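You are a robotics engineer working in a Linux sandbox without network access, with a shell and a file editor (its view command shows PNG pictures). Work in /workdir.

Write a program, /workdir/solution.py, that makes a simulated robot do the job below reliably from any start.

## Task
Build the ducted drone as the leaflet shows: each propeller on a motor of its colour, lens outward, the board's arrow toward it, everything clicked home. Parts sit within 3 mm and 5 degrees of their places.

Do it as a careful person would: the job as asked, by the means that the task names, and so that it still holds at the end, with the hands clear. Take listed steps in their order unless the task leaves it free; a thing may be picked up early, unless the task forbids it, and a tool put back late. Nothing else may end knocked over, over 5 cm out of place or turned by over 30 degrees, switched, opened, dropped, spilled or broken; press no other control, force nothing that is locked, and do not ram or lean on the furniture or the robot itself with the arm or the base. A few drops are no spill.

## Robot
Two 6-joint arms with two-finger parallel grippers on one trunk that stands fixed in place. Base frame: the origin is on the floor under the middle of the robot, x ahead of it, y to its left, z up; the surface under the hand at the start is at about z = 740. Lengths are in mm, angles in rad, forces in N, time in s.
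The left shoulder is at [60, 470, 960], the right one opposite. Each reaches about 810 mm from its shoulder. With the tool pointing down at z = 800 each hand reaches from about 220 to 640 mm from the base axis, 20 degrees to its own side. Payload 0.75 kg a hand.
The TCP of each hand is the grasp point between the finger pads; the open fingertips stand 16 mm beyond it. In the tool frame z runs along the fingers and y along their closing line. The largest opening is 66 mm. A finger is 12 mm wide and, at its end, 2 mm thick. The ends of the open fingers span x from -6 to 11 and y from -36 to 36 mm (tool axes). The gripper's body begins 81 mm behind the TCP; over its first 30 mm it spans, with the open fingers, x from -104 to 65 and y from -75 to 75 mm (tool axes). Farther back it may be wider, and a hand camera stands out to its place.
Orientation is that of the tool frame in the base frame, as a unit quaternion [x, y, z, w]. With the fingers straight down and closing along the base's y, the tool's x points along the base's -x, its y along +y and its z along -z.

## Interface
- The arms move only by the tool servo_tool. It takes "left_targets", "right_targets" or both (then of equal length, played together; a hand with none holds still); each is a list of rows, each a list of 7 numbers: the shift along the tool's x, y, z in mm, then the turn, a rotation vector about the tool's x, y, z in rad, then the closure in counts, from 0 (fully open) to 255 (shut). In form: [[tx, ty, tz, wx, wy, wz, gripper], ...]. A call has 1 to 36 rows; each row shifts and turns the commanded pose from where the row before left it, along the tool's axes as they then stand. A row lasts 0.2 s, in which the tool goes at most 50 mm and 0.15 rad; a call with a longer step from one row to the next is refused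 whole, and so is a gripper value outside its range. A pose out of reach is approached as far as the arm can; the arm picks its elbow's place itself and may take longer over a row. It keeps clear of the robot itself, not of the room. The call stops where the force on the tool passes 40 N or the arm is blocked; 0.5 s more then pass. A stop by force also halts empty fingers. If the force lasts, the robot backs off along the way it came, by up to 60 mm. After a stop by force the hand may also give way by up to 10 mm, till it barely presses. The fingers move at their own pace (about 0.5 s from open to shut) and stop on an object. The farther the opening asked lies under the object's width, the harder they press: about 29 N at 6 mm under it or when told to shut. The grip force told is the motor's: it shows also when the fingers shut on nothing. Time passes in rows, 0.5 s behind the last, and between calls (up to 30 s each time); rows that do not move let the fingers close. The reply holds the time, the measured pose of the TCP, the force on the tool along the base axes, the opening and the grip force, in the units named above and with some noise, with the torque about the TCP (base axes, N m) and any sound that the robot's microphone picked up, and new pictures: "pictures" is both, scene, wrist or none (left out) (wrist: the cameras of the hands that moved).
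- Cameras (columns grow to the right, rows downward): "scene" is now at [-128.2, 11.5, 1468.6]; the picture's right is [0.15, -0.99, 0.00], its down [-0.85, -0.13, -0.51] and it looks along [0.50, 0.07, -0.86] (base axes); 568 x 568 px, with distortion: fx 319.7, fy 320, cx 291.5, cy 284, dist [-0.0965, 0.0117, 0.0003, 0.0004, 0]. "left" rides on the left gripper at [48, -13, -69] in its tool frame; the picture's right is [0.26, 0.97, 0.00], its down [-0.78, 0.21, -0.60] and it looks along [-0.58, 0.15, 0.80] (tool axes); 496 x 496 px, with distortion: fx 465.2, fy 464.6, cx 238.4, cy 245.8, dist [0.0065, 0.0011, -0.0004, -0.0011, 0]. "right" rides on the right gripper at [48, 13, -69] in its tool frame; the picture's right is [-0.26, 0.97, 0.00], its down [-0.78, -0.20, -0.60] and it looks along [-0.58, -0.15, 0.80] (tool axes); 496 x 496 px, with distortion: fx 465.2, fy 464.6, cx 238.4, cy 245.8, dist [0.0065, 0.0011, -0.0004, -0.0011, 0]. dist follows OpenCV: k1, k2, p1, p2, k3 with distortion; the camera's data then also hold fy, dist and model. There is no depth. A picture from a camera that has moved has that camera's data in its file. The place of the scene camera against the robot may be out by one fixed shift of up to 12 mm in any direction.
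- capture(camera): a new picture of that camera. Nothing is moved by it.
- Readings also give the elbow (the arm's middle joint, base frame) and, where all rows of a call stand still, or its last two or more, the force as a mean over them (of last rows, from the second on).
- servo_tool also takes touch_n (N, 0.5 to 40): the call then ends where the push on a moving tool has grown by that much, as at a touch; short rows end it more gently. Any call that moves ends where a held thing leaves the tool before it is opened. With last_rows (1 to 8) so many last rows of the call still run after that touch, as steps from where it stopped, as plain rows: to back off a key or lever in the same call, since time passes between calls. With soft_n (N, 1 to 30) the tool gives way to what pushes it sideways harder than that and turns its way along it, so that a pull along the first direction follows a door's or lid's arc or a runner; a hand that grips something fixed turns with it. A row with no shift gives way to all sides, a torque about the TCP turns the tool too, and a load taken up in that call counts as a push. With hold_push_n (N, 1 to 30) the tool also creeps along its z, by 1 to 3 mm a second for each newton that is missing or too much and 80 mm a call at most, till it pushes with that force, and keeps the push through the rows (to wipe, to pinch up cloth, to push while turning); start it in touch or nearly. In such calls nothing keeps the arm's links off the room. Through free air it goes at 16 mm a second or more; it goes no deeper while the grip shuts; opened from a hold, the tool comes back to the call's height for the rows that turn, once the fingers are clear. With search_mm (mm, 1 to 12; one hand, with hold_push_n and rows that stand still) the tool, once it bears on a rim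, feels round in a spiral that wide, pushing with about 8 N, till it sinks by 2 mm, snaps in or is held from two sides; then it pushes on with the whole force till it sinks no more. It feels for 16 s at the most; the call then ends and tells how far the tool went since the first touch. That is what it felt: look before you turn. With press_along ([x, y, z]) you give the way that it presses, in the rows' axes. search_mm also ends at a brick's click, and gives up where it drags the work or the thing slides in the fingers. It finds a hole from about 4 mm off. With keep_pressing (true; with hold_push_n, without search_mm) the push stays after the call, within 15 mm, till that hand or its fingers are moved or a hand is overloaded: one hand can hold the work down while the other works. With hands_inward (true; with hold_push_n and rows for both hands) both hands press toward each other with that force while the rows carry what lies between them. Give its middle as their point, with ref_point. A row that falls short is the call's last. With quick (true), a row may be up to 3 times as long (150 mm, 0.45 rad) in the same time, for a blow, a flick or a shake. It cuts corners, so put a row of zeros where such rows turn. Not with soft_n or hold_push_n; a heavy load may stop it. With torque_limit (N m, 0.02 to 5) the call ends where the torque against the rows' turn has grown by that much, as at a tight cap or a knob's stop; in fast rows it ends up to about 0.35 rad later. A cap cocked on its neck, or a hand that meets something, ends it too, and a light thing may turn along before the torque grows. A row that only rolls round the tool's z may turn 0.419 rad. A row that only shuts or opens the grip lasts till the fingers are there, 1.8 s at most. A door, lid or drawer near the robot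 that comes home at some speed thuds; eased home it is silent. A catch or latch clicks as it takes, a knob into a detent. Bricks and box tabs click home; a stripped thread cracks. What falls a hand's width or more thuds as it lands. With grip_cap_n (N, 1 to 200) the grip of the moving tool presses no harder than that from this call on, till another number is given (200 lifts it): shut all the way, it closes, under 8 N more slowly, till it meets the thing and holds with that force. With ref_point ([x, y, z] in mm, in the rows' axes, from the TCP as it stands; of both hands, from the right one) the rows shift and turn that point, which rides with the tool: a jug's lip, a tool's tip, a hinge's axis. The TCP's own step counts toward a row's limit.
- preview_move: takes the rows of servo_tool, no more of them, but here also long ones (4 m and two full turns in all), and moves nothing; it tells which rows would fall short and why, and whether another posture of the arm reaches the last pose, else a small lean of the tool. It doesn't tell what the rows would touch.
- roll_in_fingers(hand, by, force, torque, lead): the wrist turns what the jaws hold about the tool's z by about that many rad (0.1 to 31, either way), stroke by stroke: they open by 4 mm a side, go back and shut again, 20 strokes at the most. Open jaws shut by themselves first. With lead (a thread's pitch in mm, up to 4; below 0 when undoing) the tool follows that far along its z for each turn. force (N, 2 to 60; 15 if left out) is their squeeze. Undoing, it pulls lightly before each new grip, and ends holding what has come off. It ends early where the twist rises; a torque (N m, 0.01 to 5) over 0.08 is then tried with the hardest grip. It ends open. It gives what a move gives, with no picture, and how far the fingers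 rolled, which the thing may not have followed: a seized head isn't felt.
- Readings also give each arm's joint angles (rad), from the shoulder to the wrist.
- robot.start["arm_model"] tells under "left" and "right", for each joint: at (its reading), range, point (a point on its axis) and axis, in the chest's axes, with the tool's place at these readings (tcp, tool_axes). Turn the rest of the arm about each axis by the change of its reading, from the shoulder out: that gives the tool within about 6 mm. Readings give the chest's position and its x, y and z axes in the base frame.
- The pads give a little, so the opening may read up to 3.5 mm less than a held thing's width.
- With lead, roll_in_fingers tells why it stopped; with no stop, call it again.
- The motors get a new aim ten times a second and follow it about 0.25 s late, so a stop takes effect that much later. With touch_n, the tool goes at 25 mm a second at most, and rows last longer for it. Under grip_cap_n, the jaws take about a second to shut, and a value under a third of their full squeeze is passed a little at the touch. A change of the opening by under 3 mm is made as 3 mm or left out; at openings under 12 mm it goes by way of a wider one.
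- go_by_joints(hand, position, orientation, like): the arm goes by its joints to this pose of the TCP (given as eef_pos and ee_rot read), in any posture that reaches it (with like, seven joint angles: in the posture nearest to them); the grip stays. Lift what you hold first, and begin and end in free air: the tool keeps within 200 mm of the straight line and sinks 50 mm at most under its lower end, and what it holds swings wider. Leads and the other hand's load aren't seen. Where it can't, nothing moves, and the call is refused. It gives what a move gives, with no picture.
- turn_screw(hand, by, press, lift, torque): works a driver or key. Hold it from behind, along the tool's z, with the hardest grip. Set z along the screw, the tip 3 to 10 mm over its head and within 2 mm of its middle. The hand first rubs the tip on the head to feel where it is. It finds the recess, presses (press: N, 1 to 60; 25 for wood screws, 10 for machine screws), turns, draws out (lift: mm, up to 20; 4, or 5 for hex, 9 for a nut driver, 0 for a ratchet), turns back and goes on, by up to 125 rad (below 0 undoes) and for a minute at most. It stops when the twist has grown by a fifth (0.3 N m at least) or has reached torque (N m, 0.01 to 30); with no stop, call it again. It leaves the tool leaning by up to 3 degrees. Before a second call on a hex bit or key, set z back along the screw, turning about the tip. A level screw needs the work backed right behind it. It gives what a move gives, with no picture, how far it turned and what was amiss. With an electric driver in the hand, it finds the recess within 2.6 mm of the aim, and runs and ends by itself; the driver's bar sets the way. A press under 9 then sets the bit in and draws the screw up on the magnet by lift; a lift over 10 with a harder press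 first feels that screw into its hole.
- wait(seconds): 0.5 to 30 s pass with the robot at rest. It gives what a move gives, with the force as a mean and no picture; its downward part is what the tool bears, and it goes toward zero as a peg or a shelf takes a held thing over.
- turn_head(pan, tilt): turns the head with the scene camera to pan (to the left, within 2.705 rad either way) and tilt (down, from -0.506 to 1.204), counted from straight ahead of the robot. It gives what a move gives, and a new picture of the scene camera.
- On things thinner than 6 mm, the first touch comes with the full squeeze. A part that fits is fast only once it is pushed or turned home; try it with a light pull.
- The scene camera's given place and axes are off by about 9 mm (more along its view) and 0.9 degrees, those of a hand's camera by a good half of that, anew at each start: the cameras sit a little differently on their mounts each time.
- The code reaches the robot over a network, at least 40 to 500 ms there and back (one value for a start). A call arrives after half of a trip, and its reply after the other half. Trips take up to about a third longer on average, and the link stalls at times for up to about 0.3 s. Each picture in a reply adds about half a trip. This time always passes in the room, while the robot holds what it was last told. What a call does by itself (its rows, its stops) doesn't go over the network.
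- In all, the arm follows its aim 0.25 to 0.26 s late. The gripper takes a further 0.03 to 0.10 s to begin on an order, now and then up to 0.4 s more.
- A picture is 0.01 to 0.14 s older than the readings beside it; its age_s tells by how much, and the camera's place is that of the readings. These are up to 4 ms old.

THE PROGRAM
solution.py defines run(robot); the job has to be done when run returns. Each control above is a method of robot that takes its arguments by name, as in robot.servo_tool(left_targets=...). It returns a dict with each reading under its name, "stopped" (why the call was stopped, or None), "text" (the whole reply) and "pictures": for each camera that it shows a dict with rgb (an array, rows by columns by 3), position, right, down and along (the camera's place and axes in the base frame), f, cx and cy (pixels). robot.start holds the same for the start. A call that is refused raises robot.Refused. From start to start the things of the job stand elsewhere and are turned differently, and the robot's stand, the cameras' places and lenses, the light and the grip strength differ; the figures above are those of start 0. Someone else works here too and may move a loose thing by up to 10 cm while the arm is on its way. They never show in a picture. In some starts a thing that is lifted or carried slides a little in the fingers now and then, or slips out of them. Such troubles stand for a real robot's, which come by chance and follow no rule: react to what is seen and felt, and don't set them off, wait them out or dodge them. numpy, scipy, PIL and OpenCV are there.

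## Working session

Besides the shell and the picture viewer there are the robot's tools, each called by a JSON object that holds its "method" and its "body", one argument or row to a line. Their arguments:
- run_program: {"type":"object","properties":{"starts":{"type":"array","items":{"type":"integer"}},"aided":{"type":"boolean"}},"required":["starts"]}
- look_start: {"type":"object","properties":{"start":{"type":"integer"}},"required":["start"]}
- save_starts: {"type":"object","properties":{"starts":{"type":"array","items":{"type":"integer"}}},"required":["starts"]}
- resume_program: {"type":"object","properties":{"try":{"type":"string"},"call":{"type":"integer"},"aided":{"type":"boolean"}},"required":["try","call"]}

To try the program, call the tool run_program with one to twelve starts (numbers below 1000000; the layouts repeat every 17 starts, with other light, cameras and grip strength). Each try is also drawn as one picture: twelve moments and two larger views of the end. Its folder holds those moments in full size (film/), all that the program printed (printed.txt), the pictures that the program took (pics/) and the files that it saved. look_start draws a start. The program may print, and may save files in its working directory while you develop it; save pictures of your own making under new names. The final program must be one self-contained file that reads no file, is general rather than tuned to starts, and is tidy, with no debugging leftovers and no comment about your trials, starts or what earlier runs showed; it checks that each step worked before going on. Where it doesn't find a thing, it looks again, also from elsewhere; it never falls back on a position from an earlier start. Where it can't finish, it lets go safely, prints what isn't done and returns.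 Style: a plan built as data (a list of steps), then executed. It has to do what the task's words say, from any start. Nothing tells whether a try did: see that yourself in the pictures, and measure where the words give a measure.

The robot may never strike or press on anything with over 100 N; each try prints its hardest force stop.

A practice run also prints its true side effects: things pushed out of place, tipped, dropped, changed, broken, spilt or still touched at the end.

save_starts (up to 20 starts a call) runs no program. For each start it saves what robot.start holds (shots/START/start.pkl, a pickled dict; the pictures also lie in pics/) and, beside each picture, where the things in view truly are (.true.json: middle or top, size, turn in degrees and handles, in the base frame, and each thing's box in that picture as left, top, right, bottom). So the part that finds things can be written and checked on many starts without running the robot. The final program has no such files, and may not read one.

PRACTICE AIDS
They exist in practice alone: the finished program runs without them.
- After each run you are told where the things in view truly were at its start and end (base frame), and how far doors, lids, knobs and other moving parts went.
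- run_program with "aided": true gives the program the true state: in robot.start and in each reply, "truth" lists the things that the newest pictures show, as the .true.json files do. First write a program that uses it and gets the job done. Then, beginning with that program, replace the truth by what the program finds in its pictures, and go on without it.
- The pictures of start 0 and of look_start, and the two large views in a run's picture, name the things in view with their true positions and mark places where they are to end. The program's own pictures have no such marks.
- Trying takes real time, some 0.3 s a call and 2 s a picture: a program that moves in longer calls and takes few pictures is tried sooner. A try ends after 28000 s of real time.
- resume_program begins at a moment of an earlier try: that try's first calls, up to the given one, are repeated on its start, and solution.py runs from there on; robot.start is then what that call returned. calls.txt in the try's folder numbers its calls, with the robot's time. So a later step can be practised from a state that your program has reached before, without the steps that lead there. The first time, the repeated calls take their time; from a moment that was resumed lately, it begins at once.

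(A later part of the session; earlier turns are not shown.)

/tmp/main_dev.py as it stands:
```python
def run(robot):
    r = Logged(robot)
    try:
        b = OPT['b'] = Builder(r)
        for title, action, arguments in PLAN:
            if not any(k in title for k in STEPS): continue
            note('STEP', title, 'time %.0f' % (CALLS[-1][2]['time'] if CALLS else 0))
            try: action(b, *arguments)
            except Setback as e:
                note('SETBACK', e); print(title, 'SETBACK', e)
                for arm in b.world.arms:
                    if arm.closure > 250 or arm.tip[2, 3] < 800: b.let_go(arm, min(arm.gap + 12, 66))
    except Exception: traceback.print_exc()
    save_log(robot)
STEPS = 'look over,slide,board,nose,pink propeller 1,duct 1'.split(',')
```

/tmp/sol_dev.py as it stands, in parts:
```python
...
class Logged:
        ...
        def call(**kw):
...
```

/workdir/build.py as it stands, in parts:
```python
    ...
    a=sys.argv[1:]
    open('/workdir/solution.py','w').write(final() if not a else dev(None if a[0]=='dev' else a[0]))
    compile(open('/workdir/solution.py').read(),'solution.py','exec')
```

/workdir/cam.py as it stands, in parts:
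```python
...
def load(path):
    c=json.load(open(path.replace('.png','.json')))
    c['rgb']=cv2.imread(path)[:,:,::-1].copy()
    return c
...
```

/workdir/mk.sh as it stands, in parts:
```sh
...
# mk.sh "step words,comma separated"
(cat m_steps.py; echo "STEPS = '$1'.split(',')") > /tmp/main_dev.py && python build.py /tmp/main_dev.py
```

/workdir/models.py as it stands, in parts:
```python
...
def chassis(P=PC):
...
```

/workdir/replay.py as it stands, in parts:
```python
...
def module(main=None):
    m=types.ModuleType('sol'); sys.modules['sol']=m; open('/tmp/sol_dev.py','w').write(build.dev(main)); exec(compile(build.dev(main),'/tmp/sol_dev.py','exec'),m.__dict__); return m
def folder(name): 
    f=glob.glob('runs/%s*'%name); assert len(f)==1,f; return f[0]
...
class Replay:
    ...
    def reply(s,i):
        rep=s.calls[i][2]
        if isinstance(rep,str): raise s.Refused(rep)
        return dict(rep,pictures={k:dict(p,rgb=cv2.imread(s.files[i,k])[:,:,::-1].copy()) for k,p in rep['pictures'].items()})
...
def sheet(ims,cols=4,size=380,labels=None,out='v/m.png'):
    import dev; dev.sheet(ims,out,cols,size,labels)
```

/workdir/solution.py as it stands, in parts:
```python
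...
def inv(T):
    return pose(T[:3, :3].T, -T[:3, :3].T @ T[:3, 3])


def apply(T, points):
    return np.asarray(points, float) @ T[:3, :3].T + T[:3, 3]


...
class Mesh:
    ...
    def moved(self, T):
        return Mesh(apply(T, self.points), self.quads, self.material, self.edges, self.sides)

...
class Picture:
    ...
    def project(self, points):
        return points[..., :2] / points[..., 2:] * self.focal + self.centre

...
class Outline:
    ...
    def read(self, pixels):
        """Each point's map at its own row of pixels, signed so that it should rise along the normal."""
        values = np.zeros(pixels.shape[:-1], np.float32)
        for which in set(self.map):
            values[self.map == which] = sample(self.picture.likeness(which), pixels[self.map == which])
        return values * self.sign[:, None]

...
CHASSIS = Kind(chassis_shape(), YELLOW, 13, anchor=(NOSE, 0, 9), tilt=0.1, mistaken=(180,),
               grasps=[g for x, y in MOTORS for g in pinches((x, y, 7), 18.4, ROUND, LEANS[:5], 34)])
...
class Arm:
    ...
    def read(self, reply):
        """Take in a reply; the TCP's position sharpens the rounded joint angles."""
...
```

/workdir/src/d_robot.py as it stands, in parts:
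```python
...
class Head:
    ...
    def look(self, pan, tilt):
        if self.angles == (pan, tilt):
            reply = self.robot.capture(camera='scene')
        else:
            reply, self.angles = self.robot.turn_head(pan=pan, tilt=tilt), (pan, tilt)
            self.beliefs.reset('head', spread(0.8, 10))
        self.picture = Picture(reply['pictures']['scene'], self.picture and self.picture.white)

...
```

```bash
cd /workdir && grep -v "option\|turn " runs/008_start13/notes.txt | cut -c1-190 | awk '$1>=15' | grep -v "track.*share \(0.[89]\|1.0\)" | head -150
```

```text
 15 grip chassis gap 17.20 off [ 0.19  0.25  0.02  0.68 -0.89  0.35]
 18 STEP fit the flight board time 66
 18 transfer flight board 42.90 right
 23    trim [-0.08  0.23  0.11 -0.87 -2.59 -1.24] way [-1  1 -1  1 -1 -1] ask [-5.2  0.   0.   8.8 10.1 -9.5] got [-3.5  1.1 -2.2  9.2 21.4 -9.1]
 24    trim [ 0.46 -0.88  0.21  1.86  0.57 -0.73] way [-1  1 -1  1  1 -1] ask [-1.7  0.   0.   0.  -8.3 -3.2] got [-2.6  0.6 -1.8  1.4 -7.3 -3.1]
 25   align [ 0.13 -0.55  0.17 -0.34  0.27 -1.  ]
 26 grip flight board gap 27.80 off [-0.09  0.34  0.06 -1.11  0.4  -0.33]
 30   over [-0.31 -0.06 -0.03  0.02 -0.67 20.57]
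 31    trim [-0.01 -0.31  0.03  0.71 -0.13 -6.07] way [ 1  1  1 -1 -1  1] ask [  0.   11.1   0.   -3.2 -11.3   0. ] got [  0.1  14.8   1.7  -2.  -11.2  -0. ]
 32    trim [ 0.31 -0.38  0.    0.95  1.    2.58] way [ 1  1  1 -1 -1  1] ask [ 0.   0.   0.   0.  -6.4  0. ] got [ 0.1  0.3  0.5 -3.4 -7.7 -0.3]
 33    trim [ 0.07 -0.   -0.09 -0.34  0.14  2.71] way [ 1  1  1 -1 -1  1] ask [0.  0.  0.  0.  0.  3.4] got [ 0.1  0.5  0.4 -0.2  0.3  0. ]
 34    trim [ 0.14 -0.03 -0.1  -0.14  0.36  3.1 ] way [ 1  1  1 -1 -1  1] ask [ 0.   0.   0.   0.  -1.2  3.2] got [-0.5  0.6 -0.4  0.3 -1.7  6.6]
 35   align [ 0.03 -0.07  0.28 -0.26 -0.05  3.65]
 36    trim [ 0.03 -0.07  0.28 -0.26 -0.05  3.65] way [ 1  1  1 -1 -1  1] ask [ 0.   0.   0.   0.   0.  -3.4] got [ 0.1  0.9 -0.2  0.  -0.5  0. ]
 37    trim [ 0.04 -0.07  0.28 -0.22 -0.08  4.08] way [ 1  1  1 -1 -1 -1] ask [ 0.   0.   0.   0.   0.  -3.6] got [  0.1   0.3   0.    0.8  -0.1 -10. ]
 38    trim [ 0.06 -0.04 -0.27 -0.08 -0.11  4.24] way [ 1  1  1 -1 -1 -1] ask [0.  0.  0.  0.  0.  4.3] got [ 0.1  0.1  0.1  0.  -0.   0. ]
 39    trim [ 0.07 -0.04 -0.27  0.01 -0.1   4.33] way [ 1  1  1 -1 -1  1] ask [0.  0.  0.  0.  0.  3.9] got [ 0.2  0.5  0.6 -0.2 -0.9  6.8]
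 40   align [ 0.05 -0.1   0.08  0.18  0.01  4.85]
 41    trim [ 0.05 -0.1   0.08  0.18  0.01  4.85] way [ 1  1  1 -1 -1  1] ask [ 0.  -8.8  0.   0.   7.8 -2.1] got [-0.2 -5.  -4.2  0.1 12.7  0.1]
 42   align [ 0.18 -0.2   0.08  0.2   0.03  0.55]
 42   aligned [-0.15 -0.22 -0.08  0.07 -0.18 13.95]
 43   entered [-0.15 -0.4   0.06  1.12  0.05  8.78] [-0.8 -1.   2.4]
 44   down [-0.04 -0.08  0.07 -0.27  0.43  1.01] [1.7 1.6 2. ]
 45   pressed 6 [ 0.06  0.26  0.02 -0.29  0.39  0.6 ] [ 3.4  4.3 14.1]
 46   pressed 12 [ 0.08  0.29  0.04 -0.33  0.39  0.63] [ 2.4  3.3 17.2]
 47   pressed 20 [ 0.09  0.36 -0.03 -0.27  0.51  0.54] [ 2.8  4.3 22.7]
 48   pressed 28 [ 0.33  0.57 -0.06 -0.12  0.4  -0.04] [ 9.6 15.1 29.7]
 50   left [ 0.22  0.39 -0.05 -0.38  0.39  0.64]
 50 STEP fit the nose camera time 132
 50 transfer nose camera 1.60 right
 54    trim [ 0.33  0.07 -0.05  2.75  0.55 -2.04] way [ 1  1  1  1 -1  1] ask [  0.    0.    7.7  -4.7 -25.5   2.9] got [ -0.1   3.7   3.7  -3.1 -24.7   1.8]
 55   align [ 0.11  1.03 -0.04 -0.01 -0.66  0.75]
 56 grip nose camera gap 20.80 off [-0.14 -1.06  0.07 -0.14  0.29  1.12]
 59    track right nose camera share 0.64 hits 89 odd 0.6 blur 0/0 [ 0.13 -0.33 -0.16 -0.02  0.07 -0.41] (344.2 -47.4 785.7) yaw -103.0 tilt 0.2
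 60    track right nose camera share 0.75 hits 100 odd 0.5 blur 0/0 [ 0.05  0.09 -0.4  -0.03  0.08 -0.19] (343.9 -47.1 759.5) yaw -102.4 tilt 0.1
 60   over [-0.03  0.01  0.13 -0.71 -0.77 14.72]
 61    trim [-0.02 -0.03 -0.13  0.6  -0.87 -7.02] way [ 1  1  1  1 -1 -1] ask [  0.   13.8   0.   -4.7 -10.6   4.2] got [ 0.1 17.3  1.2 -5.5 -6.5  3.9]
 62    trim [ 0.7  -0.19 -0.07  1.14  1.82  2.03] way [ 1  1  1 -1 -1  1] ask [ 0.   0.   0.   0.  -9.3  0. ] got [-0.   1.9 -0.3 -3.8 -9.2  0. ]
 63    trim [ 0.44  0.21 -0.17 -0.52  0.74  2.86] way [ 1  1  1 -1 -1  1] ask [ 0.   0.   0.   4.4 -1.5  0. ] got [-0.2  0.3  0.1  0.2 -3.9  5. ]
 64    trim [ 0.27  0.3   0.14 -1.01  0.14  3.03] way [ 1  1  1  1 -1  1] ask [ 0.   0.   0.   4.8  0.  -4.5] got [ 0.3  0.3  0.6  9.2 -0.7 -4.6]
 65    track right nose camera share 0.66 hits 81 odd 0.2 blur 0/0 [ 0.1  -0.04 -0.13 -0.01  0.02 -0.21] (343.8 -47.2 748.8) yaw -102.8 tilt 0.2
 65   align [ 0.07 -0.07  0.11  0.73 -0.69  3.51]
 66    trim [ 0.07 -0.07  0.11  0.73 -0.69  3.51] way [ 1  1  1  1 -1 -1] ask [ 0.  0.  0. -5.  0.  0.] got [-0.2  0.4  0.7 -9.   0.1  2.7]
 67    trim [ 0.37  0.25  0.01 -0.59  0.65  3.89] way [ 1  1  1 -1 -1 -1] ask [ 0.   0.   0.   4.5  0.  -2.3] got [ 0.2  0.3  0.5 -0.  -3.6  0. ]
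 68    trim [ 0.24  0.34  0.   -0.83  0.15  4.18] way [ 1  1  1  1 -1 -1] ask [ 0.  -8.2  0.   4.1  9.1 -1.9] got [-0.3 -8.   0.   5.6  5.6 -0. ]
 69    trim [-0.03  0.19  0.18 -0.29 -0.69  0.08] way [ 1 -1  1  1  1 -1] ask [ 0.   0.   0.   0.   3.2 -3.5] got [ 0.5 -4.9  0.5  0.1  1.2  0.1]
 70    track right nose camera share 0.75 hits 108 odd 0.2 blur 0/0 [-0.04  0.09 -0.24 -0.04  0.04  0.06] (345.0 -46.5 754.4) yaw -102.7 tilt 0.4
 70   align [-0.19  0.33  0.11 -0.35 -1.3  -2.38]
 71    trim [-0.19  0.33  0.11 -0.35 -1.3  -2.38] way [ 1 -1  1  1  1 -1] ask [ 0.   0.   0.   0.   5.5 -4.1] got [  0.8  -1.7   1.3   2.9   6.7 -10.4]
 72    trim [ 0.03  0.03 -0.45  1.4  -0.42 -2.92] way [ 1 -1  1  1  1 -1] ask [  0.    0.   10.4  -6.9 -19.1  10.3] got [ -1.   -0.3   7.4  -2.7 -16.6   5.4]
 73    trim [-0.34  0.44 -0.16 -0.04 -0.69 -1.24] way [ 1 -1  1 -1 -1  1] ask [ 0.   0.   0.  -1.8  2.6  3.5] got [-0.1 -1.   4.  -5.6  7.7 10.1]
 74    trim [ 0.31  0.31  0.25  0.8   2.55 -0.69] way [ 1 -1  1 -1  1  1] ask [  0.    0.    0.    4.  -10.8  -5.9] got [ 0.2 -0.7 -0.1  6.6 -6.8 -3.6]
 75    track right nose camera share 0.65 hits 87 odd 0.2 blur 0/0 [ 0.07  0.03 -0.16 -0.04  0.03 -0.11] (343.8 -47.9 753.6) yaw -102.9 tilt 0.4
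 75   align [-0.24  0.32  0.22  0.78  0.1  -1.25]
 76    trim [-0.24  0.32  0.22  0.78  0.1  -1.25] way [ 1 -1  1  1 -1 -1] ask [ 0.   0.   0.  -2.9 -2.1 -2. ] got [ 0.1 -0.4 -1.2 -2.8 -6.8  0.3]
 77    trim [-0.57  0.7   0.15 -0.86 -1.39 -1.79] way [ 1 -1  1 -1 -1 -1] ask [ 0.   0.   0.   0.   7.1 -2.5] got [-0.4 -0.6  0.3 -0.1  9.4 -8.7]
 78    trim [-0.12  0.43 -0.33  0.17  0.58 -1.99] way [ 1 -1  1 -1  1 -1] ask [ 0.   0.   0.   0.  -2.3  6.1] got [-0.2 -0.6 -0.2 -0.3  0.2  8.6]
 79    trim [-0.15  0.45  0.16 -0.01  0.53 -2.36] way [ 1 -1  1 -1 -1  1] ask [ 0.   0.   0.   0.  -1.7  0. ] got [ 0.  -0.6  2.6  1.9 -9.7 -0.3]
 80    track right nose camera share 0.67 hits 97 odd 0.2 blur 0/0 [ 0.08  0.1  -0.21 -0.03  0.04 -0.1 ] (345.0 -47.0 754.3) yaw -102.8 tilt 0.8
 80   align [-0.53  0.62  0.18 -0.32 -0.64 -1.93]
 80   aligned [ 0.48  0.65 -0.18 -0.65  0.14  9.64]
 81    track right nose camera share 0.67 hits 76 odd 0.1 blur 0/0 [-0.02 -0.1   0.12  0.02  0.01 -0.12] (343.9 -48.1 746.9) yaw -103.0 tilt 0.3
 81   entered [ 0.17  0.24 -0.08  0.3  -0.41  2.57] [-3.1 -3.   1.5]
 82    track right nose camera share 0.54 hits 74 odd 0.1 blur 0/0 [-0.   -0.03 -0.   -0.01  0.02 -0.1 ] (345.1 -47.4 745.0) yaw -102.9 tilt 0.1
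 82    track right nose camera share 0.62 hits 80 odd 0.5 blur 8/1 [ 0.49 -0.73  0.04 -0.01 -0.01 -0.7 ] (344.9 -47.9 745.5) yaw -103.4 tilt 0.7
 82   down [ 0.16 -0.61 -0.46 -0.08  0.32  0.96] [-5.  -6.9  2.7]
 83    track right nose camera share 0.62 hits 79 odd 0.2 blur 0/0 [ 0.27 -0.29 -0.04  0.03 -0.02 -0.31] (345.1 -48.1 745.1) yaw -103.2 tilt 1.0
 83   pressed 6 [ 0.23 -0.88 -0.32  0.08  0.46  0.56] [ 1.1  2.  13.7]
 84 TEXT heard: snap
 84    track right nose camera share 0.65 hits 76 odd 0.0 blur 0/0 [ 0.02 -0.12 -0.02  0.01 -0.   -0.07] (344.6 -48.7 744.0) yaw -103.3 tilt 1.1
 84   pressed 12 [ 0.25 -1.11 -0.44  0.72  0.1  -0.51] [ 1.8  2.8 14.2]
 85    track right nose camera share 0.66 hits 76 odd 0.0 blur 0/0 [ 0.04 -0.1  -0.01  0.01  0.01 -0.1 ] (344.6 -48.8 743.9) yaw -103.3 tilt 1.1
 85   pressed 20 [ 0.32 -1.13 -0.46  0.76  0.09 -0.67] [ 3.2  5.2 21.6]
 86    track right nose camera share 0.51 hits 68 odd 4.7 blur 0/0 [ 0.35 -0.06  0.08 -0.    0.37 -0.35] (344.3 -51.1 742.8) yaw -103.4 tilt 1.8
 86    track right nose camera share 0.65 hits 85 odd 2.6 blur 8/1 [-4.34  0.67  0.39  0.07  0.86 -0.81] (344.6 -50.0 743.5) yaw -103.2 tilt 3.0
 86    track right chassis share 0.41 hits 176 odd 28.7 blur 0/0 [-0.74  0.35  0.08 -0.38 -1.18 -0.61] (357.0 6.6 740.1) yaw -102.7 tilt 0.8
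 86    track right chassis share 0.42 hits 183 odd 4.3 blur 15/27 [-0.55  0.14  0.29 -0.8  -1.42 -0.95] (357.2 6.0 740.2) yaw -103.0 tilt 0.6
 86    track right chassis share 0.41 hits 180 odd 5.4 blur 57/121 [-0.72  0.1   0.37 -0.88 -1.26 -0.99] (357.3 6.1 740.4) yaw -103.0 tilt 0.8
 86   pressed 28 [ 0.57  2.76 -0.47  2.11  0.46 -1.01] [ 5.5  7.5 31.5]
 88    track right nose camera share 0.74 hits 77 odd 0.7 blur 30/5 [ 0.78 -0.13  1.02  2.26 -0.05  0.02] (342.4 -49.0 743.4) yaw -104.2 tilt 2.1
 88   left [ 0.15  2.41  0.2  -1.6   0.28 -1.03]
 88 STEP fit pink propeller 1 time 215
 88 transfer pink propeller 1 1.18 right
 92    trim [ 0.39 -0.34 -0.03  1.29  1.18 -0.48] way [ 1  1  1 -1 -1  1] ask [ 0.  0.  0.  0. -8.  0.] got [ 0.4  1.9 -0.7  0.2 -0.5  0. ]
 93    trim [ 0.41 -0.37 -0.04  1.41  1.04  0.2 ] way [ 1  1  1 -1 -1  1] ask [ 0.  0.  0.  0. -8.  0.] got [ -0.1   0.1   5.7   0.  -15.6  -0.1]
 94    trim [ 0.02  0.04 -0.04  0.66  0.39  1.5 ] way [ 1  1  1 -1 -1  1] ask [ 0.   0.   0.   0.  -3.5  0. ] got [ 0.2  0.2 -0.   0.1 -0.1  0. ]
 95    trim [ 0.02  0.03 -0.05  0.76  0.31  1.58] way [ 1  1  1 -1 -1  1] ask [ 0.   0.   0.  -1.9 -3.6  1.6] got [ 0.3  0.6 -0.   0.2 -8.5 -0. ]
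 96   align [-0.24  0.36 -0.06 -0.45 -0.92  1.88]
 97    trim [-0.24  0.36 -0.06 -0.45 -0.92  1.88] way [ 1  1  1 -1 -1  1] ask [ 0.   0.   0.  -2.3  4.4  1.9] got [ 1.3 -0.1  0.1 -7.1  5.2  9. ]
 98    trim [0.17 0.35 0.11 0.02 0.24 1.84] way [ 1  1  1 -1  1  1] ask [ 0.   0.   0.   0.   0.  -1.3] got [ 0.1  0.  -0.1  0.1 -0.1  0. ]
 99    trim [0.17 0.35 0.11 0.02 0.15 1.84] way [ 1  1  1 -1  1 -1] ask [ 0.   0.   0.   0.   0.  -1.3] got [ 0.1  0.7 -1.6  0.   2.2  0. ]
100    trim [0.22 0.3  0.1  0.02 0.09 1.81] way [ 1  1  1 -1  1 -1] ask [ 0.   0.   0.   0.   0.  -1.3] got [ 0.1  0.1 -0.4  0.1 -0.2  0. ]
101   align [ 0.22  0.33  0.1   0.02 -0.12  1.89]
102 grip pink propeller 1 gap 8.80 off [0.28 0.27 0.1  0.03 0.15 2.  ]
104    track right pink propeller 1 share 0.71 hits 99 odd 0.5 blur 6/5 [-0.76 -0.33 -1.16  0.04  0.01  0.25] (391.7 -163.4 813.1) yaw 91.9 tilt 3.0
105    track right pink propeller 1 share 0.76 hits 89 odd 0.7 blur 0/0 [-0.29 -0.38 -0.35  0.12  0.06  0.08] (405.4 -55.3 799.6) yaw 45.9 tilt 0.6
106   over [-0.49  0.2  -0.11 -0.07  0.69 17.64]
107    trim [ 0.49  0.21  0.11  0.51 -0.37 -5.85] way [-1  1  1  1 -1 -1] ask [-1.1 10.7  0.   0.  -9.4 -3.2] got [ -3.4   6.6  10.4   3.9 -13.1  -6.8]
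108    trim [ 0.52 -0.09  0.01  0.95  1.7   0.61] way [-1  1  1  1 -1 -1] ask [ 0.   0.   0.   2.  -8.7  0. ] got [ 0.   4.7  0.2  3.2 -5.1 -0.3]
109    trim [ 0.4  -0.2   0.07  1.34  1.16  3.19] way [-1  1  1  1 -1 -1] ask [ 0.   0.   0.   0.  -8.1 -1.6] got [-0.2 -0.1  1.9 -0.2 -9.2  0.2]
110    trim [0.09 0.09 0.11 0.3  0.24 3.66] way [-1  1  1  1 -1 -1] ask [ 0.   0.   0.   0.  -1.7 -1.9] got [-0.3  0.8 -0.5  0.4  0.1 -0.1]
111    track right pink propeller 1 share 0.76 hits 82 odd 0.2 blur 0/0 [-0.12 -0.14 -0.2  -0.01 -0.02  0.01] (406.1 -57.1 765.0) yaw 45.7 tilt 0.4
111   align [0.19 0.33 0.08 0.44 0.27 4.27]
112    trim [0.19 0.33 0.08 0.44 0.27 4.27] way [-1  1  1  1 -1 -1] ask [ 0.  -7.8  0.   0.   4.8 -1.6] got [-0.2 -5.9  0.2 -0.8  9.2 -0.2]
113    trim [0.36 0.23 0.05 0.81 1.13 1.05] way [-1 -1  1  1  1 -1] ask [ 0.   0.   0.   0.  -6.2  0. ] got [ -0.1  -0.4  -2.4   0.6 -10.5  -2.9]
114    trim [-0.25  0.71 -0.08 -1.24 -1.33  0.21] way [-1 -1  1  1 -1 -1] ask [0.  0.  0.  0.  8.4 0. ] got [ 0.1 -2.7  5.4  0.5  3.5 -0. ]
115   align [ 0.05  0.56 -0.09  0.29  0.13  0.06]
115   aligned [-0.44 -0.36  0.09 -0.31  0.13 11.74]
116   entered [-0.29  0.03  0.25  0.02  0.67  5.82] [-7.2 -7.7  1.4]
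117    track right pink propeller 1 share 0.77 hits 87 odd 0.4 blur 0/0 [-0.21  0.05 -0.24 -0.04  0.03  0.07] (405.8 -58.1 758.3) yaw 46.2 tilt 0.3
117   down [-0.25 -0.1   0.34 -0.99 -0.13  1.2 ] [0.7 0.2 6.3]
118    track right pink propeller 1 share 0.77 hits 87 odd 0.6 blur 0/0 [-0.21  0.09 -0.27 -0.05  0.03  0.05] (405.6 -57.7 756.9) yaw 46.1 tilt 0.5
118   pressed 6 [-0.26 -0.39  0.24 -0.84  0.06 -0.24] [ 5.   5.6 13.1]
119 TEXT heard: snap
119    track right pink propeller 1 share 0.74 hits 84 odd 0.4 blur 0/0 [-0.2   0.01 -0.22 -0.04  0.03 -0.02] (405.9 -57.6 756.5) yaw 46.0 tilt 0.7
119   pressed 12 [-0.31 -0.64  0.18 -0.54 -0.09 -0.72] [ 8.   9.7 16.3]
120    track right pink propeller 1 share 0.74 hits 85 odd 0.5 blur 0/0 [-0.19  0.04 -0.25 -0.03  0.05  0.04] (405.8 -58.1 756.7) yaw 46.0 tilt 1.1
120   pressed 20 [-0.43 -1.03  0.15 -0.8  -0.23 -0.6 ] [12.  13.7 22.1]
121    track right pink propeller 1 share 0.75 hits 86 odd 0.6 blur 0/0 [-0.15  0.07 -0.25 -0.03  0.06  0.06] (405.6 -58.6 756.3) yaw 46.3 tilt 1.2
121    track right chassis share 0.78 hits 162 odd 20.0 blur 0/0 [ 0.12 -0.16  0.22 -0.7  -0.97 -0.46] (355.3 3.2 740.2) yaw -104.6 tilt 0.2
121   pressed 28 [-0.61 -0.98  0.39 -1.06 -0.37 -0.8 ] [ 9.9 13.4 30. ]
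122 TEXT stopped in row 3 (right hand): the force on the tool passed its limit at 40 N (the readings are from after the stop); the commanded pose is now the measured one
123    track right chassis share 0.74 hits 249 odd 16.9 blur 3/1 [ 0.08 -0.71  1.33 -0.48  0.37 -0.67] (356.0 3.8 741.2) yaw -105.9 tilt 0.2
123   left [-1.26 -0.71 -0.7  -1.68  0.13  0.08]
123 STEP fit duct 1 time 284
123 transfer duct 1 5.04 left
127    trim [-0.34  0.32 -0.06 -0.12 -2.42 -0.65] way [ 1  1  1  1 -1  1] ask [  0.    0.    0.  -19.9   0.    8.9] got [ -0.3   1.6   0.4 -22.    5.1  17. ]
129    trim [ 0.03 -0.45 -0.26  0.4   1.1  -2.82] way [-1  1 -1 -1 -1  1] ask [ 0.   7.2  0.   8.7 -9.  -1.7] got [-0.1  3.  -0.8  0.2 -6.4  0. ]
130    trim [ 0.   -0.21 -0.28 -0.7   1.03 -2.03] way [-1  1 -1  1 -1 -1] ask [ 0.   4.1  0.   9.6  0.  -2.3] got [-0.7  6.4 -0.1 13.7 -7.3 -1.9]
131   align [-0.52 -0.21  0.26 -1.33 -0.04  0.55]
132    trim [-0.52 -0.21  0.26 -1.33 -0.04  0.55] way [-1  1 -1  1 -1 -1] ask [ 0.   0.   0.   0.   5.  -4.9] got [ -0.7   0.1  -1.5   5.   12.4 -12.3]
133   align [-0.51 -0.94 -0.11  0.66 -0.03  1.1 ]
134 grip duct 1 gap 1.50 off [-0.33  0.85 -0.11  0.3  -0.19  1.09]
137    track left duct 1 share 0.75 hits 94 odd 0.3 blur 0/0 [-0.11  0.22 -0.06  0.06 -0.03 -0.14] (404.8 -60.8 798.5) yaw 0.4 tilt 0.1
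138    track left duct 1 share 0.70 hits 88 odd 0.2 blur 0/0 [ 0.02  0.    0.12  0.03 -0.07 -0.07] (406.3 -57.9 775.7) yaw 0.2 tilt 0.3
138   over [ 0.32 -0.16  0.27  0.57 -0.01 31.15]
139    trim [-0.32  0.16 -0.27 -0.6  -0.05 -6.64] way [ 1  1  1 -1 -1  1] ask [ 0.  11.4  0.   0.  -9.6  6.4] got [  1.6   8.    9.7  -4.3 -12.9   0. ]
140    trim [-0.41 -0.23 -0.29  0.5  -1.38  0.99] way [ 1  1  1 -1 -1  1] ask [ 0.   0.   0.   0.  -7.4  5.3] got [ 0.3  1.1  2.1 -1.4 -9.8  6. ]
141    trim [-0.12 -0.08  0.1   0.24 -0.23  1.81] way [ 1  1  1 -1 -1  1] ask [ 0.   0.   0.   0.   0.  -6.6] got [ 0.2 -0.3  9.1 -0.2 -7.8 -8. ]
142    trim [-0.05 -0.19 -0.28  0.63 -0.99  4.23] way [ 1  1  1 -1 -1 -1] ask [ 0.   0.   0.   0.  -5.9  0. ] got [ -0.2   0.9  -0.4   0.1 -11.7   0.2]
143    track left duct 1 share 0.65 hits 84 odd 0.5 blur 0/0 [-0.01 -0.12 -0.14  0.09  0.03  0.02] (406.6 -59.0 765.1) yaw 0.3 tilt 0.7
143   align [ 0.49  0.08 -0.22 -0.69  0.74  4.28]
144    trim [ 0.49  0.08 -0.22 -0.69  0.74  4.28] way [ 1  1  1 -1 -1 -1] ask [ 0.  -7.9  0.   0.  10.  10.5] got [ 0.7 -3.4 -1.3  0.5 11.8 10. ]
145    trim [-0.01 -0.03  0.21 -0.17 -1.1   2.56] way [ 1 -1  1 -1  1  1] ask [ 0.  -4.1  0.  -3.9  0.   0. ] got [-0.3 -5.  -0.1 -0.5 -2.1  1.6]
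146    trim [ 0.33  0.18  0.33 -0.66  0.26 -0.78] way [ 1 -1  1 -1  1  1] ask [ 0.   0.   0.  -2.7  3.2 -3.1] got [ 0.1 -1.  -0.4 -4.8  3.1 -3.9]
147    track left duct 1 share 0.66 hits 83 odd 0.1 blur 0/0 [-0.06  0.03  0.01 -0.    0.03 -0.05] (406.1 -58.4 771.0) yaw 0.2 tilt 0.5
147   align [ 0.45 -0.09 -0.08  0.21  0.75 -1.79]
148    trim [ 0.45 -0.09 -0.08  0.21  0.75 -1.79] way [ 1 -1  1 -1  1 -1] ask [0.  0.  0.  2.8 2.6 0. ] got [ 0.3 -0.6 -0.2  2.   0.1 -0.1]
149    trim [ 0.43  0.02 -0.06 -0.36  0.56 -2.22] way [ 1 -1  1  1  1 -1] ask [0.  0.  0.  0.  3.3 0. ] got [ 0.1 -0.9 -0.6  0.   4.9  0.1]
150    trim [ 0.26 -0.07 -0.1  -0.11 -0.13 -2.72] way [ 1 -1  1  1  1 -1] ask [  0.    0.    9.5   0.  -13.3  -2. ] got [-0.7 -1.1  9.3  1.9 -3.3 -0.9]
```

View /workdir/runs/008_start13/film.png

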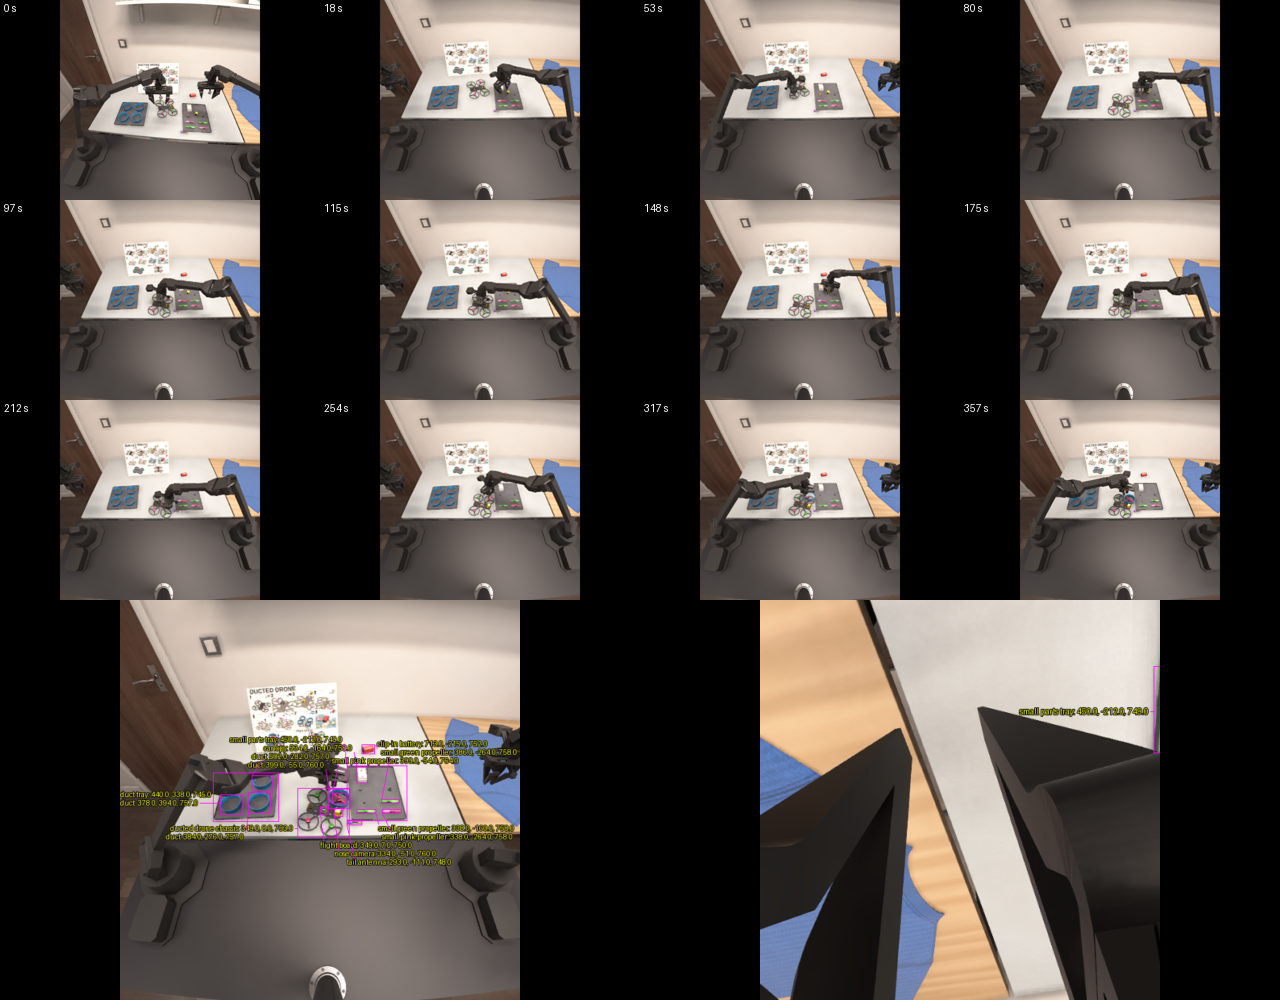

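```bash
cd /workdir && grep -v "option\|turn \|trim" runs/008_start13/notes.txt | cut -c1-190 | awk '$1>=151' | grep -v "track.*share \(0.[6789]\|1.0\)"; echo; grep -v "option\|trim\|align " runs/008_start0/notes.txt | cut -c1-190 | awk '$1>=8' | grep -v "track.*share \(0.[6789]\|1.0\)" | head -70
```

```text
152   align [ 0.05  0.11 -0.09  0.51 -2.08  0.65]
154   align [ 0.66  0.42  0.38 -0.15  0.14  0.35]
154   aligned [-0.66 -0.41 -0.38  0.14 -0.12 24.16]
155   entered [-0.3  -0.09  0.05 -0.21  0.7  18.44] [-6.3 10.5  0.8]
156   down [-0.1  -0.25 -0.17  0.28 -0.18  1.43] [-6.4  9.3  4.3]
157    track left duct 1 share 0.57 hits 69 odd 10.6 blur 0/0 [-0.63 -0.34 -0.32 -0.19  0.25  0.01] (406.7 -57.5 745.5) yaw -0.1 tilt 1.1
157   pressed 6 [-0.04 -0.36 -0.35  0.04  0.53  0.47] [  6.  -10.1  13.9]
158    track left duct 1 share 0.57 hits 73 odd 13.1 blur 0/0 [-0.62 -0.38 -0.31 -0.26  0.29  0.06] (406.2 -57.2 745.3) yaw -0.5 tilt 1.3
158   pressed 12 [-0.07 -0.56 -0.66 -0.36  0.9   0.34] [ 2.4 -3.3 16.9]
159    track left duct 1 share 0.34 hits 39 odd 3.7 blur 0/0 [ 0.19  0.23  0.18 -0.21  0.13  0.02] (404.6 -55.9 745.1) yaw -0.7 tilt 0.4
159   pressed 20 [-1.79 -0.16 -0.97 -0.8   0.9   1.61] [ 3.7 -6.8 21.4]
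160 TEXT stopped in row 5 (left hand): the force on the tool passed its limit at 40 N (the readings are from after the stop); the commanded pose is now the measured one
160   pressed 28 [-1.92 -0.31 -0.92 -0.6   0.3   1.64] [ 5.5 -7.4  3.7]
162   left [-0.9  -0.69  0.04  0.48 -0.31  1.11]

  8    track right parts tray share 0.40 hits 89 odd 11.9 blur 6/1 [-0.57  0.4   0.38  3.56  5.59  0.98] (445.0 -200.8 740.7) yaw 1.6 tilt 0.7
  8    found right antenna share 0.95 hits 94 odd 0.0 blur 24/5 [-0.09  0.76  0.39 -0.02 -0.   -0.14] (272.7 -123.0 751.3) yaw -13.4 tilt 87.7
  8    found right pink propeller 1 share 0.94 hits 77 odd 0.5 blur 21/3 [-0.11  1.02 -0.22  0.8  -0.69 -3.25] (382.6 -147.5 753.2) yaw 93.1 tilt 0.8
  9    track right parts tray share 0.58 hits 98 odd 16.3 blur 6/1 [ 0.29 -0.66  0.01 -5.75  3.58  2.4 ] (445.9 -208.4 739.1) yaw 0.9 tilt 0.7
  9    found right pink propeller 2 share 0.96 hits 116 odd 1.8 blur 21/5 [-0.83  0.28  0.49 -0.31 -0.15 -7.1 ] (331.1 -252.5 756.9) yaw 92.1 tilt 1.0
  9    found right green propeller 1 share 0.93 hits 100 odd 1.4 blur 20/5 [-0.82  0.46 -0.49  0.46 -1.24 -6.2 ] (379.9 -251.4 755.6) yaw 89.8 tilt 0.8
 10    found right green propeller 2 share 0.91 hits 105 odd 1.6 blur 22/5 [-0.34  0.59 -0.06 -0.4  -0.3  -6.84] (331.5 -145.3 756.7) yaw 89.5 tilt 0.6
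 10 STEP slide the chassis within easy reach time 36
 10 workplace (330.0 30.0 740.0) yaw 179.5 tilt 0.0 left cost 16 from 483 free 15
 15 grip chassis gap 17.00 off [-0.06  0.35  0.34  0.25  0.05 -0.24]
 18 STEP fit the flight board time 63
 18 transfer flight board 42.03 right
 23 grip flight board gap 27.90 off [ 0.15 -0.09 -0.03  0.64 -1.    1.42]
 27   over [ 0.32 -0.04  0.23  0.87  0.53 20.1 ]
 30   aligned [ 0.25  0.1   0.05  0.09  0.3  13.06]
 31   entered [-0.04 -0.13  0.11  0.97  0.1   8.49] [0.2 0.  2.5]
 32   down [-0.24  0.21  0.16 -0.49 -0.79  1.8 ] [-5.  -9.   1.9]
 33   pressed 6 [-0.66  0.44  0.04 -0.52 -0.84  1.4 ] [ 4.9 10.7 12.2]
 34   pressed 12 [-0.96  0.62  0.13 -0.39 -0.62  1.48] [ 6.5 15.5 13.6]
 35   pressed 20 [-1.01  0.65  0.01 -0.37 -0.52  1.47] [10.6 21.5 20.1]
 36 TEXT stopped in row 5 (right hand): the force on the tool passed its limit at 40 N (the readings are from after the stop); the commanded pose is now the measured one
 36   pressed 28 [-1.33  0.84  0.12 -0.17 -0.43  1.73] [-2.2 -5.8  0.9]
 38   left [-1.15  0.75 -0.5  -0.03 -0.08  0.63]
 38 STEP fit the nose camera time 110
 38 transfer nose camera 2.34 right
 47 grip nose camera gap 20.70 off [-0.09 -0.09  0.03  0.55 -1.01  0.81]
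 51   over [ 0.5   0.17 -0.55 -2.14  1.58 15.77]
 56    track right nose camera share 0.58 hits 90 odd 0.2 blur 0/0 [ 0.14 -0.04 -0.07 -0.04  0.01 -0.18] (270.0 31.9 749.1) yaw 179.6 tilt 0.5
 61    track right nose camera share 0.22 hits 31 odd 2.3 blur 0/0 [-0.2  -0.54  0.53  0.07 -0.11 -0.36] (269.8 32.7 753.5) yaw 178.8 tilt 0.2
 66    track right nose camera share 0.58 hits 89 odd 0.7 blur 0/0 [-0.6   0.13 -0.06 -0.01  0.05  0.49] (271.4 32.1 754.7) yaw 179.6 tilt 1.9
 71   aligned [-1.39  0.86  0.02 -0.69 -0.27  6.82]
 72   entered [-0.41  0.15  0.29 -1.03 -1.24  3.9 ] [ -4.3 -10.3   0.2]
 73   down [-0.15  0.16 -0.14 -1.35 -1.1   3.81] [-2.1 -6.3  4.9]
 74   pressed 6 [-0.18  0.03 -0.35 -1.23 -0.99  3.47] [ 0.1 -0.6 11.4]
 75   pressed 12 [ 0.23 -0.48 -0.42  0.28  1.   -0.24] [ 1.5  7.7 16. ]
 76 TEXT heard: snap
 76   pressed 20 [ 0.03 -0.51 -0.41  0.08  0.83 -1.25] [ 4.9 15.4 22.6]
 77   pressed 28 [-0.   -0.53 -0.32  0.14  0.86 -1.46] [ 8.6 22.2 28.9]
 79    track right chassis share 0.09 hits 59 odd 10.2 blur 3/1 [-0.1  -0.08 -0.07 -2.21  0.03  0.64] (327.5 29.9 740.2) yaw 179.7 tilt 0.1
 79    track right chassis share 0.11 hits 77 odd 32.6 blur 13/21 [-0.43  1.41 -2.22 -7.34 12.7   8.57] (340.6 21.1 741.4) yaw -177.6 tilt 0.2
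 79    track right chassis share 0.13 hits 76 odd 15.1 blur 50/99 [ 0.44 -5.12  7.15  2.67 37.84 26.12] (372.8 22.9 741.0) yaw 170.9 tilt 0.1
 79 SETBACK the chassis is not where it was
 81 STEP fit pink propeller 1 time 190
 81 transfer pink propeller 1 1.13 right
 82    track right pink propeller 1 share 0.56 hits 64 odd 13.1 blur 7/1 [-0.02  0.07 -0.38 -4.31 -4.1  -1.53] (380.7 -151.7 753.6) yaw 92.2 tilt 0.6
 83    track right pink propeller 1 share 0.37 hits 62 odd 2.5 blur 4/1 [-0.23 -0.21  0.4  -0.19 -1.04 -0.24] (379.2 -147.3 753.6) yaw 91.6 tilt 1.0
 83    track right pink propeller 1 share 0.38 hits 63 odd 0.3 blur 16/5 [ 0.1  -0.72  0.91 -0.45 -1.15 -0.38] (379.4 -147.6 753.7) yaw 90.9 tilt 0.7
 87    track right pink propeller 1 share 0.01 hits 1 odd 0.0 blur 6/1 [-0.    0.04  0.06 -0.16 -0.01  0.03] (381.6 -184.6 747.6) yaw 92.6 tilt 3.7
 87    track right pink propeller 1 share 0.34 hits 64 odd 26.2 blur 18/7 [ 0.8  -3.76  4.14 -9.58  9.33  6.87] (393.2 -175.4 749.2) yaw 87.0 tilt 3.5
 87    track right pink propeller 1 share 0.42 hits 48 odd 10.0 blur 68/55 [ -1.7   -2.03   1.53 -16.77 -23.41 -11.06] (393.1 -212.5 741.8) yaw 90.3 tilt 5.5
 87 SETBACK the pink propeller 1 is not where it was
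 89 STEP fit duct 1 time 211
 89 transfer duct 1 0.14 left
 98 grip duct 1 gap 2.40 off [-0.33  0.2  -0.1  -1.17  1.05 -0.32]
101    track left chassis share 0.03 hits 12 odd 4.5 blur 57/55 [ -0.07   2.19  -3.21 -24.32  -8.15  -4.96] (302.5 27.1 740.6) yaw -176.4 tilt 0.1
101    track left chassis share 0.04 hits 14 odd 3.4 blur 59/55 [ -0.01   1.09  -1.67 -22.37  -6.68  -4.01] (305.0 26.6 740.6) yaw -178.3 tilt 0.1
101    track left chassis share 0.02 hits 7 odd 3.5 blur 80/77 [ -0.24   3.79  -5.39 -28.71 -10.77  -6.89] (297.1 27.7 740.7) yaw -173.7 tilt 0.1
101 SETBACK the chassis is not where it was
```

```bash
cd /workdir && cat > pv.py <<'EOF'
"""pv.py run call[,call..] [cols size]: sheet of the pictures that these calls returned."""
import sys,replay,numpy as np
R=replay.Replay(sys.argv[1]); ims=[];lab=[]
for c in sys.argv[2].split(','):
    i=int(c)-1
    for k,p in R.reply(i)['pictures'].items():
        ims.append((255*(p['rgb']/255)**0.7).astype(np.uint8)); lab.append('%s %s'%(c,k))
replay.sheet(ims,int(sys.argv[3]) if len(sys.argv)>3 else 3,int(sys.argv[4]) if len(sys.argv)>4 else 420,lab)
EOF
python pv.py 008_start0 27,32,38,51,77,79 && python - <<'EOF'
import pickle
D=pickle.load(open('/workdir/runs/008_start0/log.pkl','rb'))
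for i in (75,76,77,78): c=D['calls'][i]; print(i+1,c[2]['right_eef_pos'],c[2]['right_grip_width'],c[2]['right_grip_force'],c[2]['right_ft_force'])
print(D['calls'][75][2]['text']); print(D['calls'][75][2].keys())
EOF
```

```text
76 [269.9, 27.1, 779.2] 20.7 29.0 [4.9, 15.4, 22.6]
77 [269.6, 26.7, 779.1] 20.7 29.0 [8.6, 22.2, 28.9]
78 [265.8, 19.1, 767.0] 34.0 3.5 [3.2, 12.9, 19.6]
79 [267.8, 17.6, 810.5] 33.0 0.1 [-0.7, -1.1, -3.7]
time: 172.5
left_eef_pos: [293.1, 494.3, 1013.1]
left_ee_rot: [0.005, 1.0, -0.011, 0.009]
left_ft_force: [-0.2, -1.4, 0.2]
left_wrist_torque: [-0.01, -0.01, 0.0]
left_grip_width: 34.0
left_grip_force: 0.1
left_joint angles: [-0.126, -0.41, 0.0, 2.136, 0.024, 1.401, -0.141]
left_elbow: [-4.8, 462.1, 1259.0]
right_eef_pos: [269.9, 27.1, 779.2]
right_ee_rot: [0.007, 1.0, -0.008, -0.004]
right_ft_force: [4.9, 15.4, 22.6]
right_wrist_torque: [0.12, 0.12, -0.01]
right_grip_width: 20.7
right_grip_force: 29.0
right_joint angles: [1.171, 0.887, 0.0, 1.112, 0.002, 1.161, 1.183]
right_elbow: [164.9, -220.9, 1103.1]
right joints allow a turn about the tool's z of: [1.745, -4.189]
chest position: [-0.2, 0.1, 960.1]
chest axes: [[1.0, 0.0, 0.0002], [0.0, 1.0, -0.0001], [-0.0002, 0.0001, 1.0]]
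head pan, tilt: [0.0, 0.948]
heard: snap
stops so far: 1, the hardest at 40 N
dict_keys(['stopped', 'text', 'time', 'left_eef_pos', 'left_ee_rot', 'left_ft_force', 'left_wrist_torque', 'left_grip_width', 'left_grip_force', 'left_joint angles', 'left_elbow', 'right_eef_pos', 'right_ee_rot', 'right_ft_force', 'right_wrist_torque', 'right_grip_width', 'right_grip_force', 'right_joint angles', 'right_elbow', "right joints allow a turn about the tool's z of", 'chest position', 'chest axes', 'head pan, tilt', 'heard', 'stops so far', 'pictures'])
```

View /workdir/v/m.png

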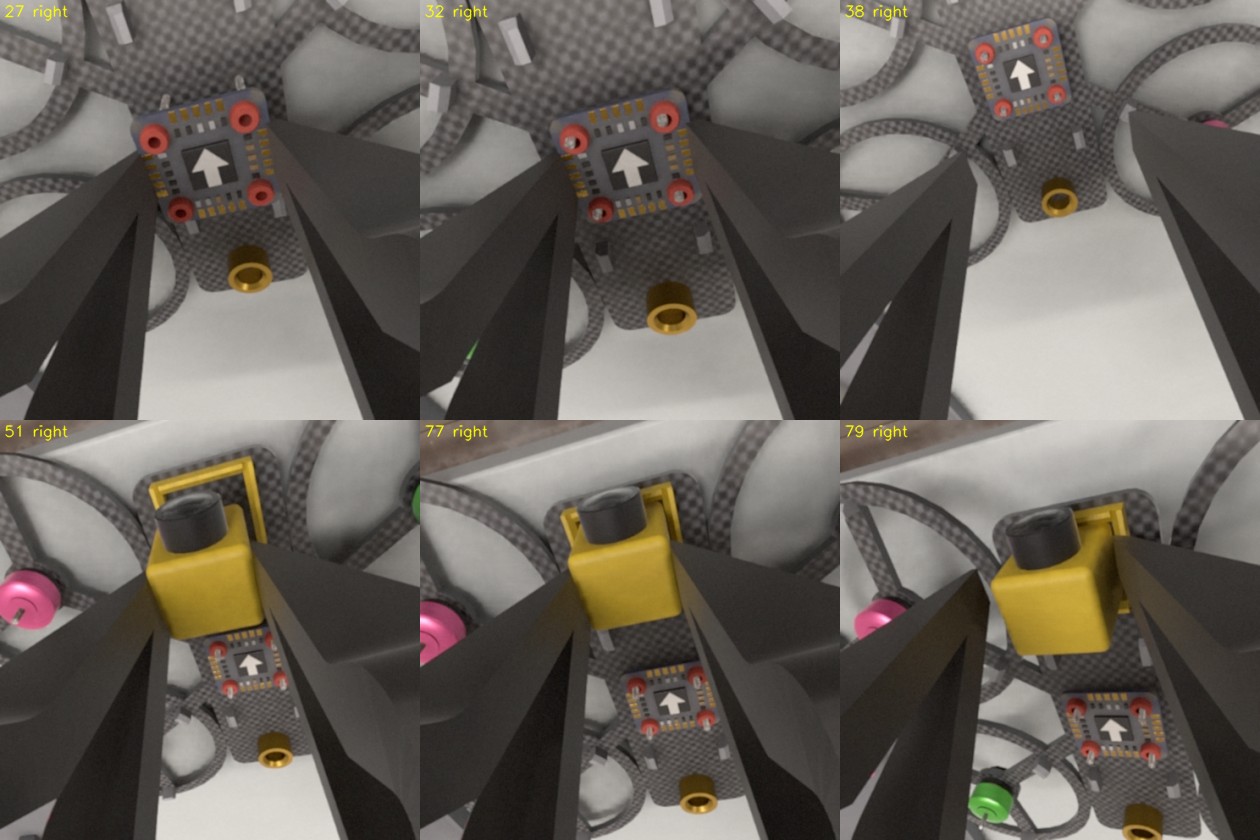

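```bash
cd /workdir && cat > rp.py <<'EOF'
"""Replays a run with the code that it ran (or the current one) and keeps the beliefs at chosen calls."""
import replay,sys,types,numpy as np,cv2
def load(name,own=True):
    if not own: return replay.module('/tmp/main_dev.py')
    f=replay.folder(name)+'/solution.py'; m=types.ModuleType('sol'); sys.modules['sol']=m; exec(compile(open(f).read(),f,'exec'),m.__dict__); return m
def upto(name,call,own=True,draw=False,hook=None):
    S=load(name,own); S.OPT['draw']=draw; R=replay.Replay(name,call)
    if hook:
        reply=R.reply
        def wrapped(i): hook(S,i); return reply(i)
        R.reply=wrapped
    try: S.run(R)
    except replay.Done: pass
    return S,S.OPT['b']
def overlay(S,eye,meshes,centre=None,half=80,size=600,marks=(),cam=None,pic=None):
    p=pic or eye.picture; view=S.inv(eye.camera if cam is None else cam)
    c=p.size/2 if centre is None else p.project(S.apply(view,centre)); half=int(half); x0,y0=np.clip((c-half).astype(int),0,p.size-2*half); k=size/(2*half)
    img=cv2.resize(np.clip(255*(p.rgb[y0:y0+2*half,x0:x0+2*half]/255)**0.65,0,255).astype(np.uint8),(size,size),interpolation=cv2.INTER_CUBIC)
    P=lambda q: tuple(np.round(((q-(x0,y0)+0.5)*k-0.5)*16).astype(int))
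    for m in meshes:
        m=m.moved(view); front=(m.heights<0)[m.sides]
        sharp=(m.normals[m.sides[:,0]]*m.normals[m.sides[:,1]]).sum(1)<0.6
        for a,b in m.points[m.edges[(front[:,0]!=front[:,1])|(front.all(1)&sharp)]]:
            if min(a[2],b[2])>10: cv2.line(img,P(p.project(a)),P(p.project(b)),(0,255,255),1,cv2.LINE_AA,4)
    for q in marks: cv2.circle(img,P(p.project(S.apply(view,q))),32,(255,0,0),-1,cv2.LINE_AA,4)
    return img
EOF
cat > t1.py <<'EOF'
import rp,replay,numpy as np,pickle
snaps={}
def hook(S,i):
    if i in (12,17,27,38,51,59,88,106,123):
        w=S.OPT['b'].world; arm=w.left if i<18 else w.right
        snaps[i]=(arm.picture,arm.camera,w.chassis.pose)
S,b=rp.upto('008_start13',124,hook=hook)
ims=[]
for i,c,h in ((17,(0,0,0),200),(27,(0,0,0),240),(88,(0,0,0),200),(106,(47,64,10),140)):
    pic,cam,C=snaps[i]
    ims.append(rp.overlay(S,None,[S.CHASSIS.mesh.moved(C)],S.apply(C,c),h,640,cam=cam,pic=pic))
replay.sheet(ims,2,640)
pickle.dump({i:(p.rgb,p.K,cam,C) for i,(p,cam,C) in snaps.items()},open('/tmp/snaps.pkl','wb'))
EOF
python t1.py && echo done
```

```text
done
```

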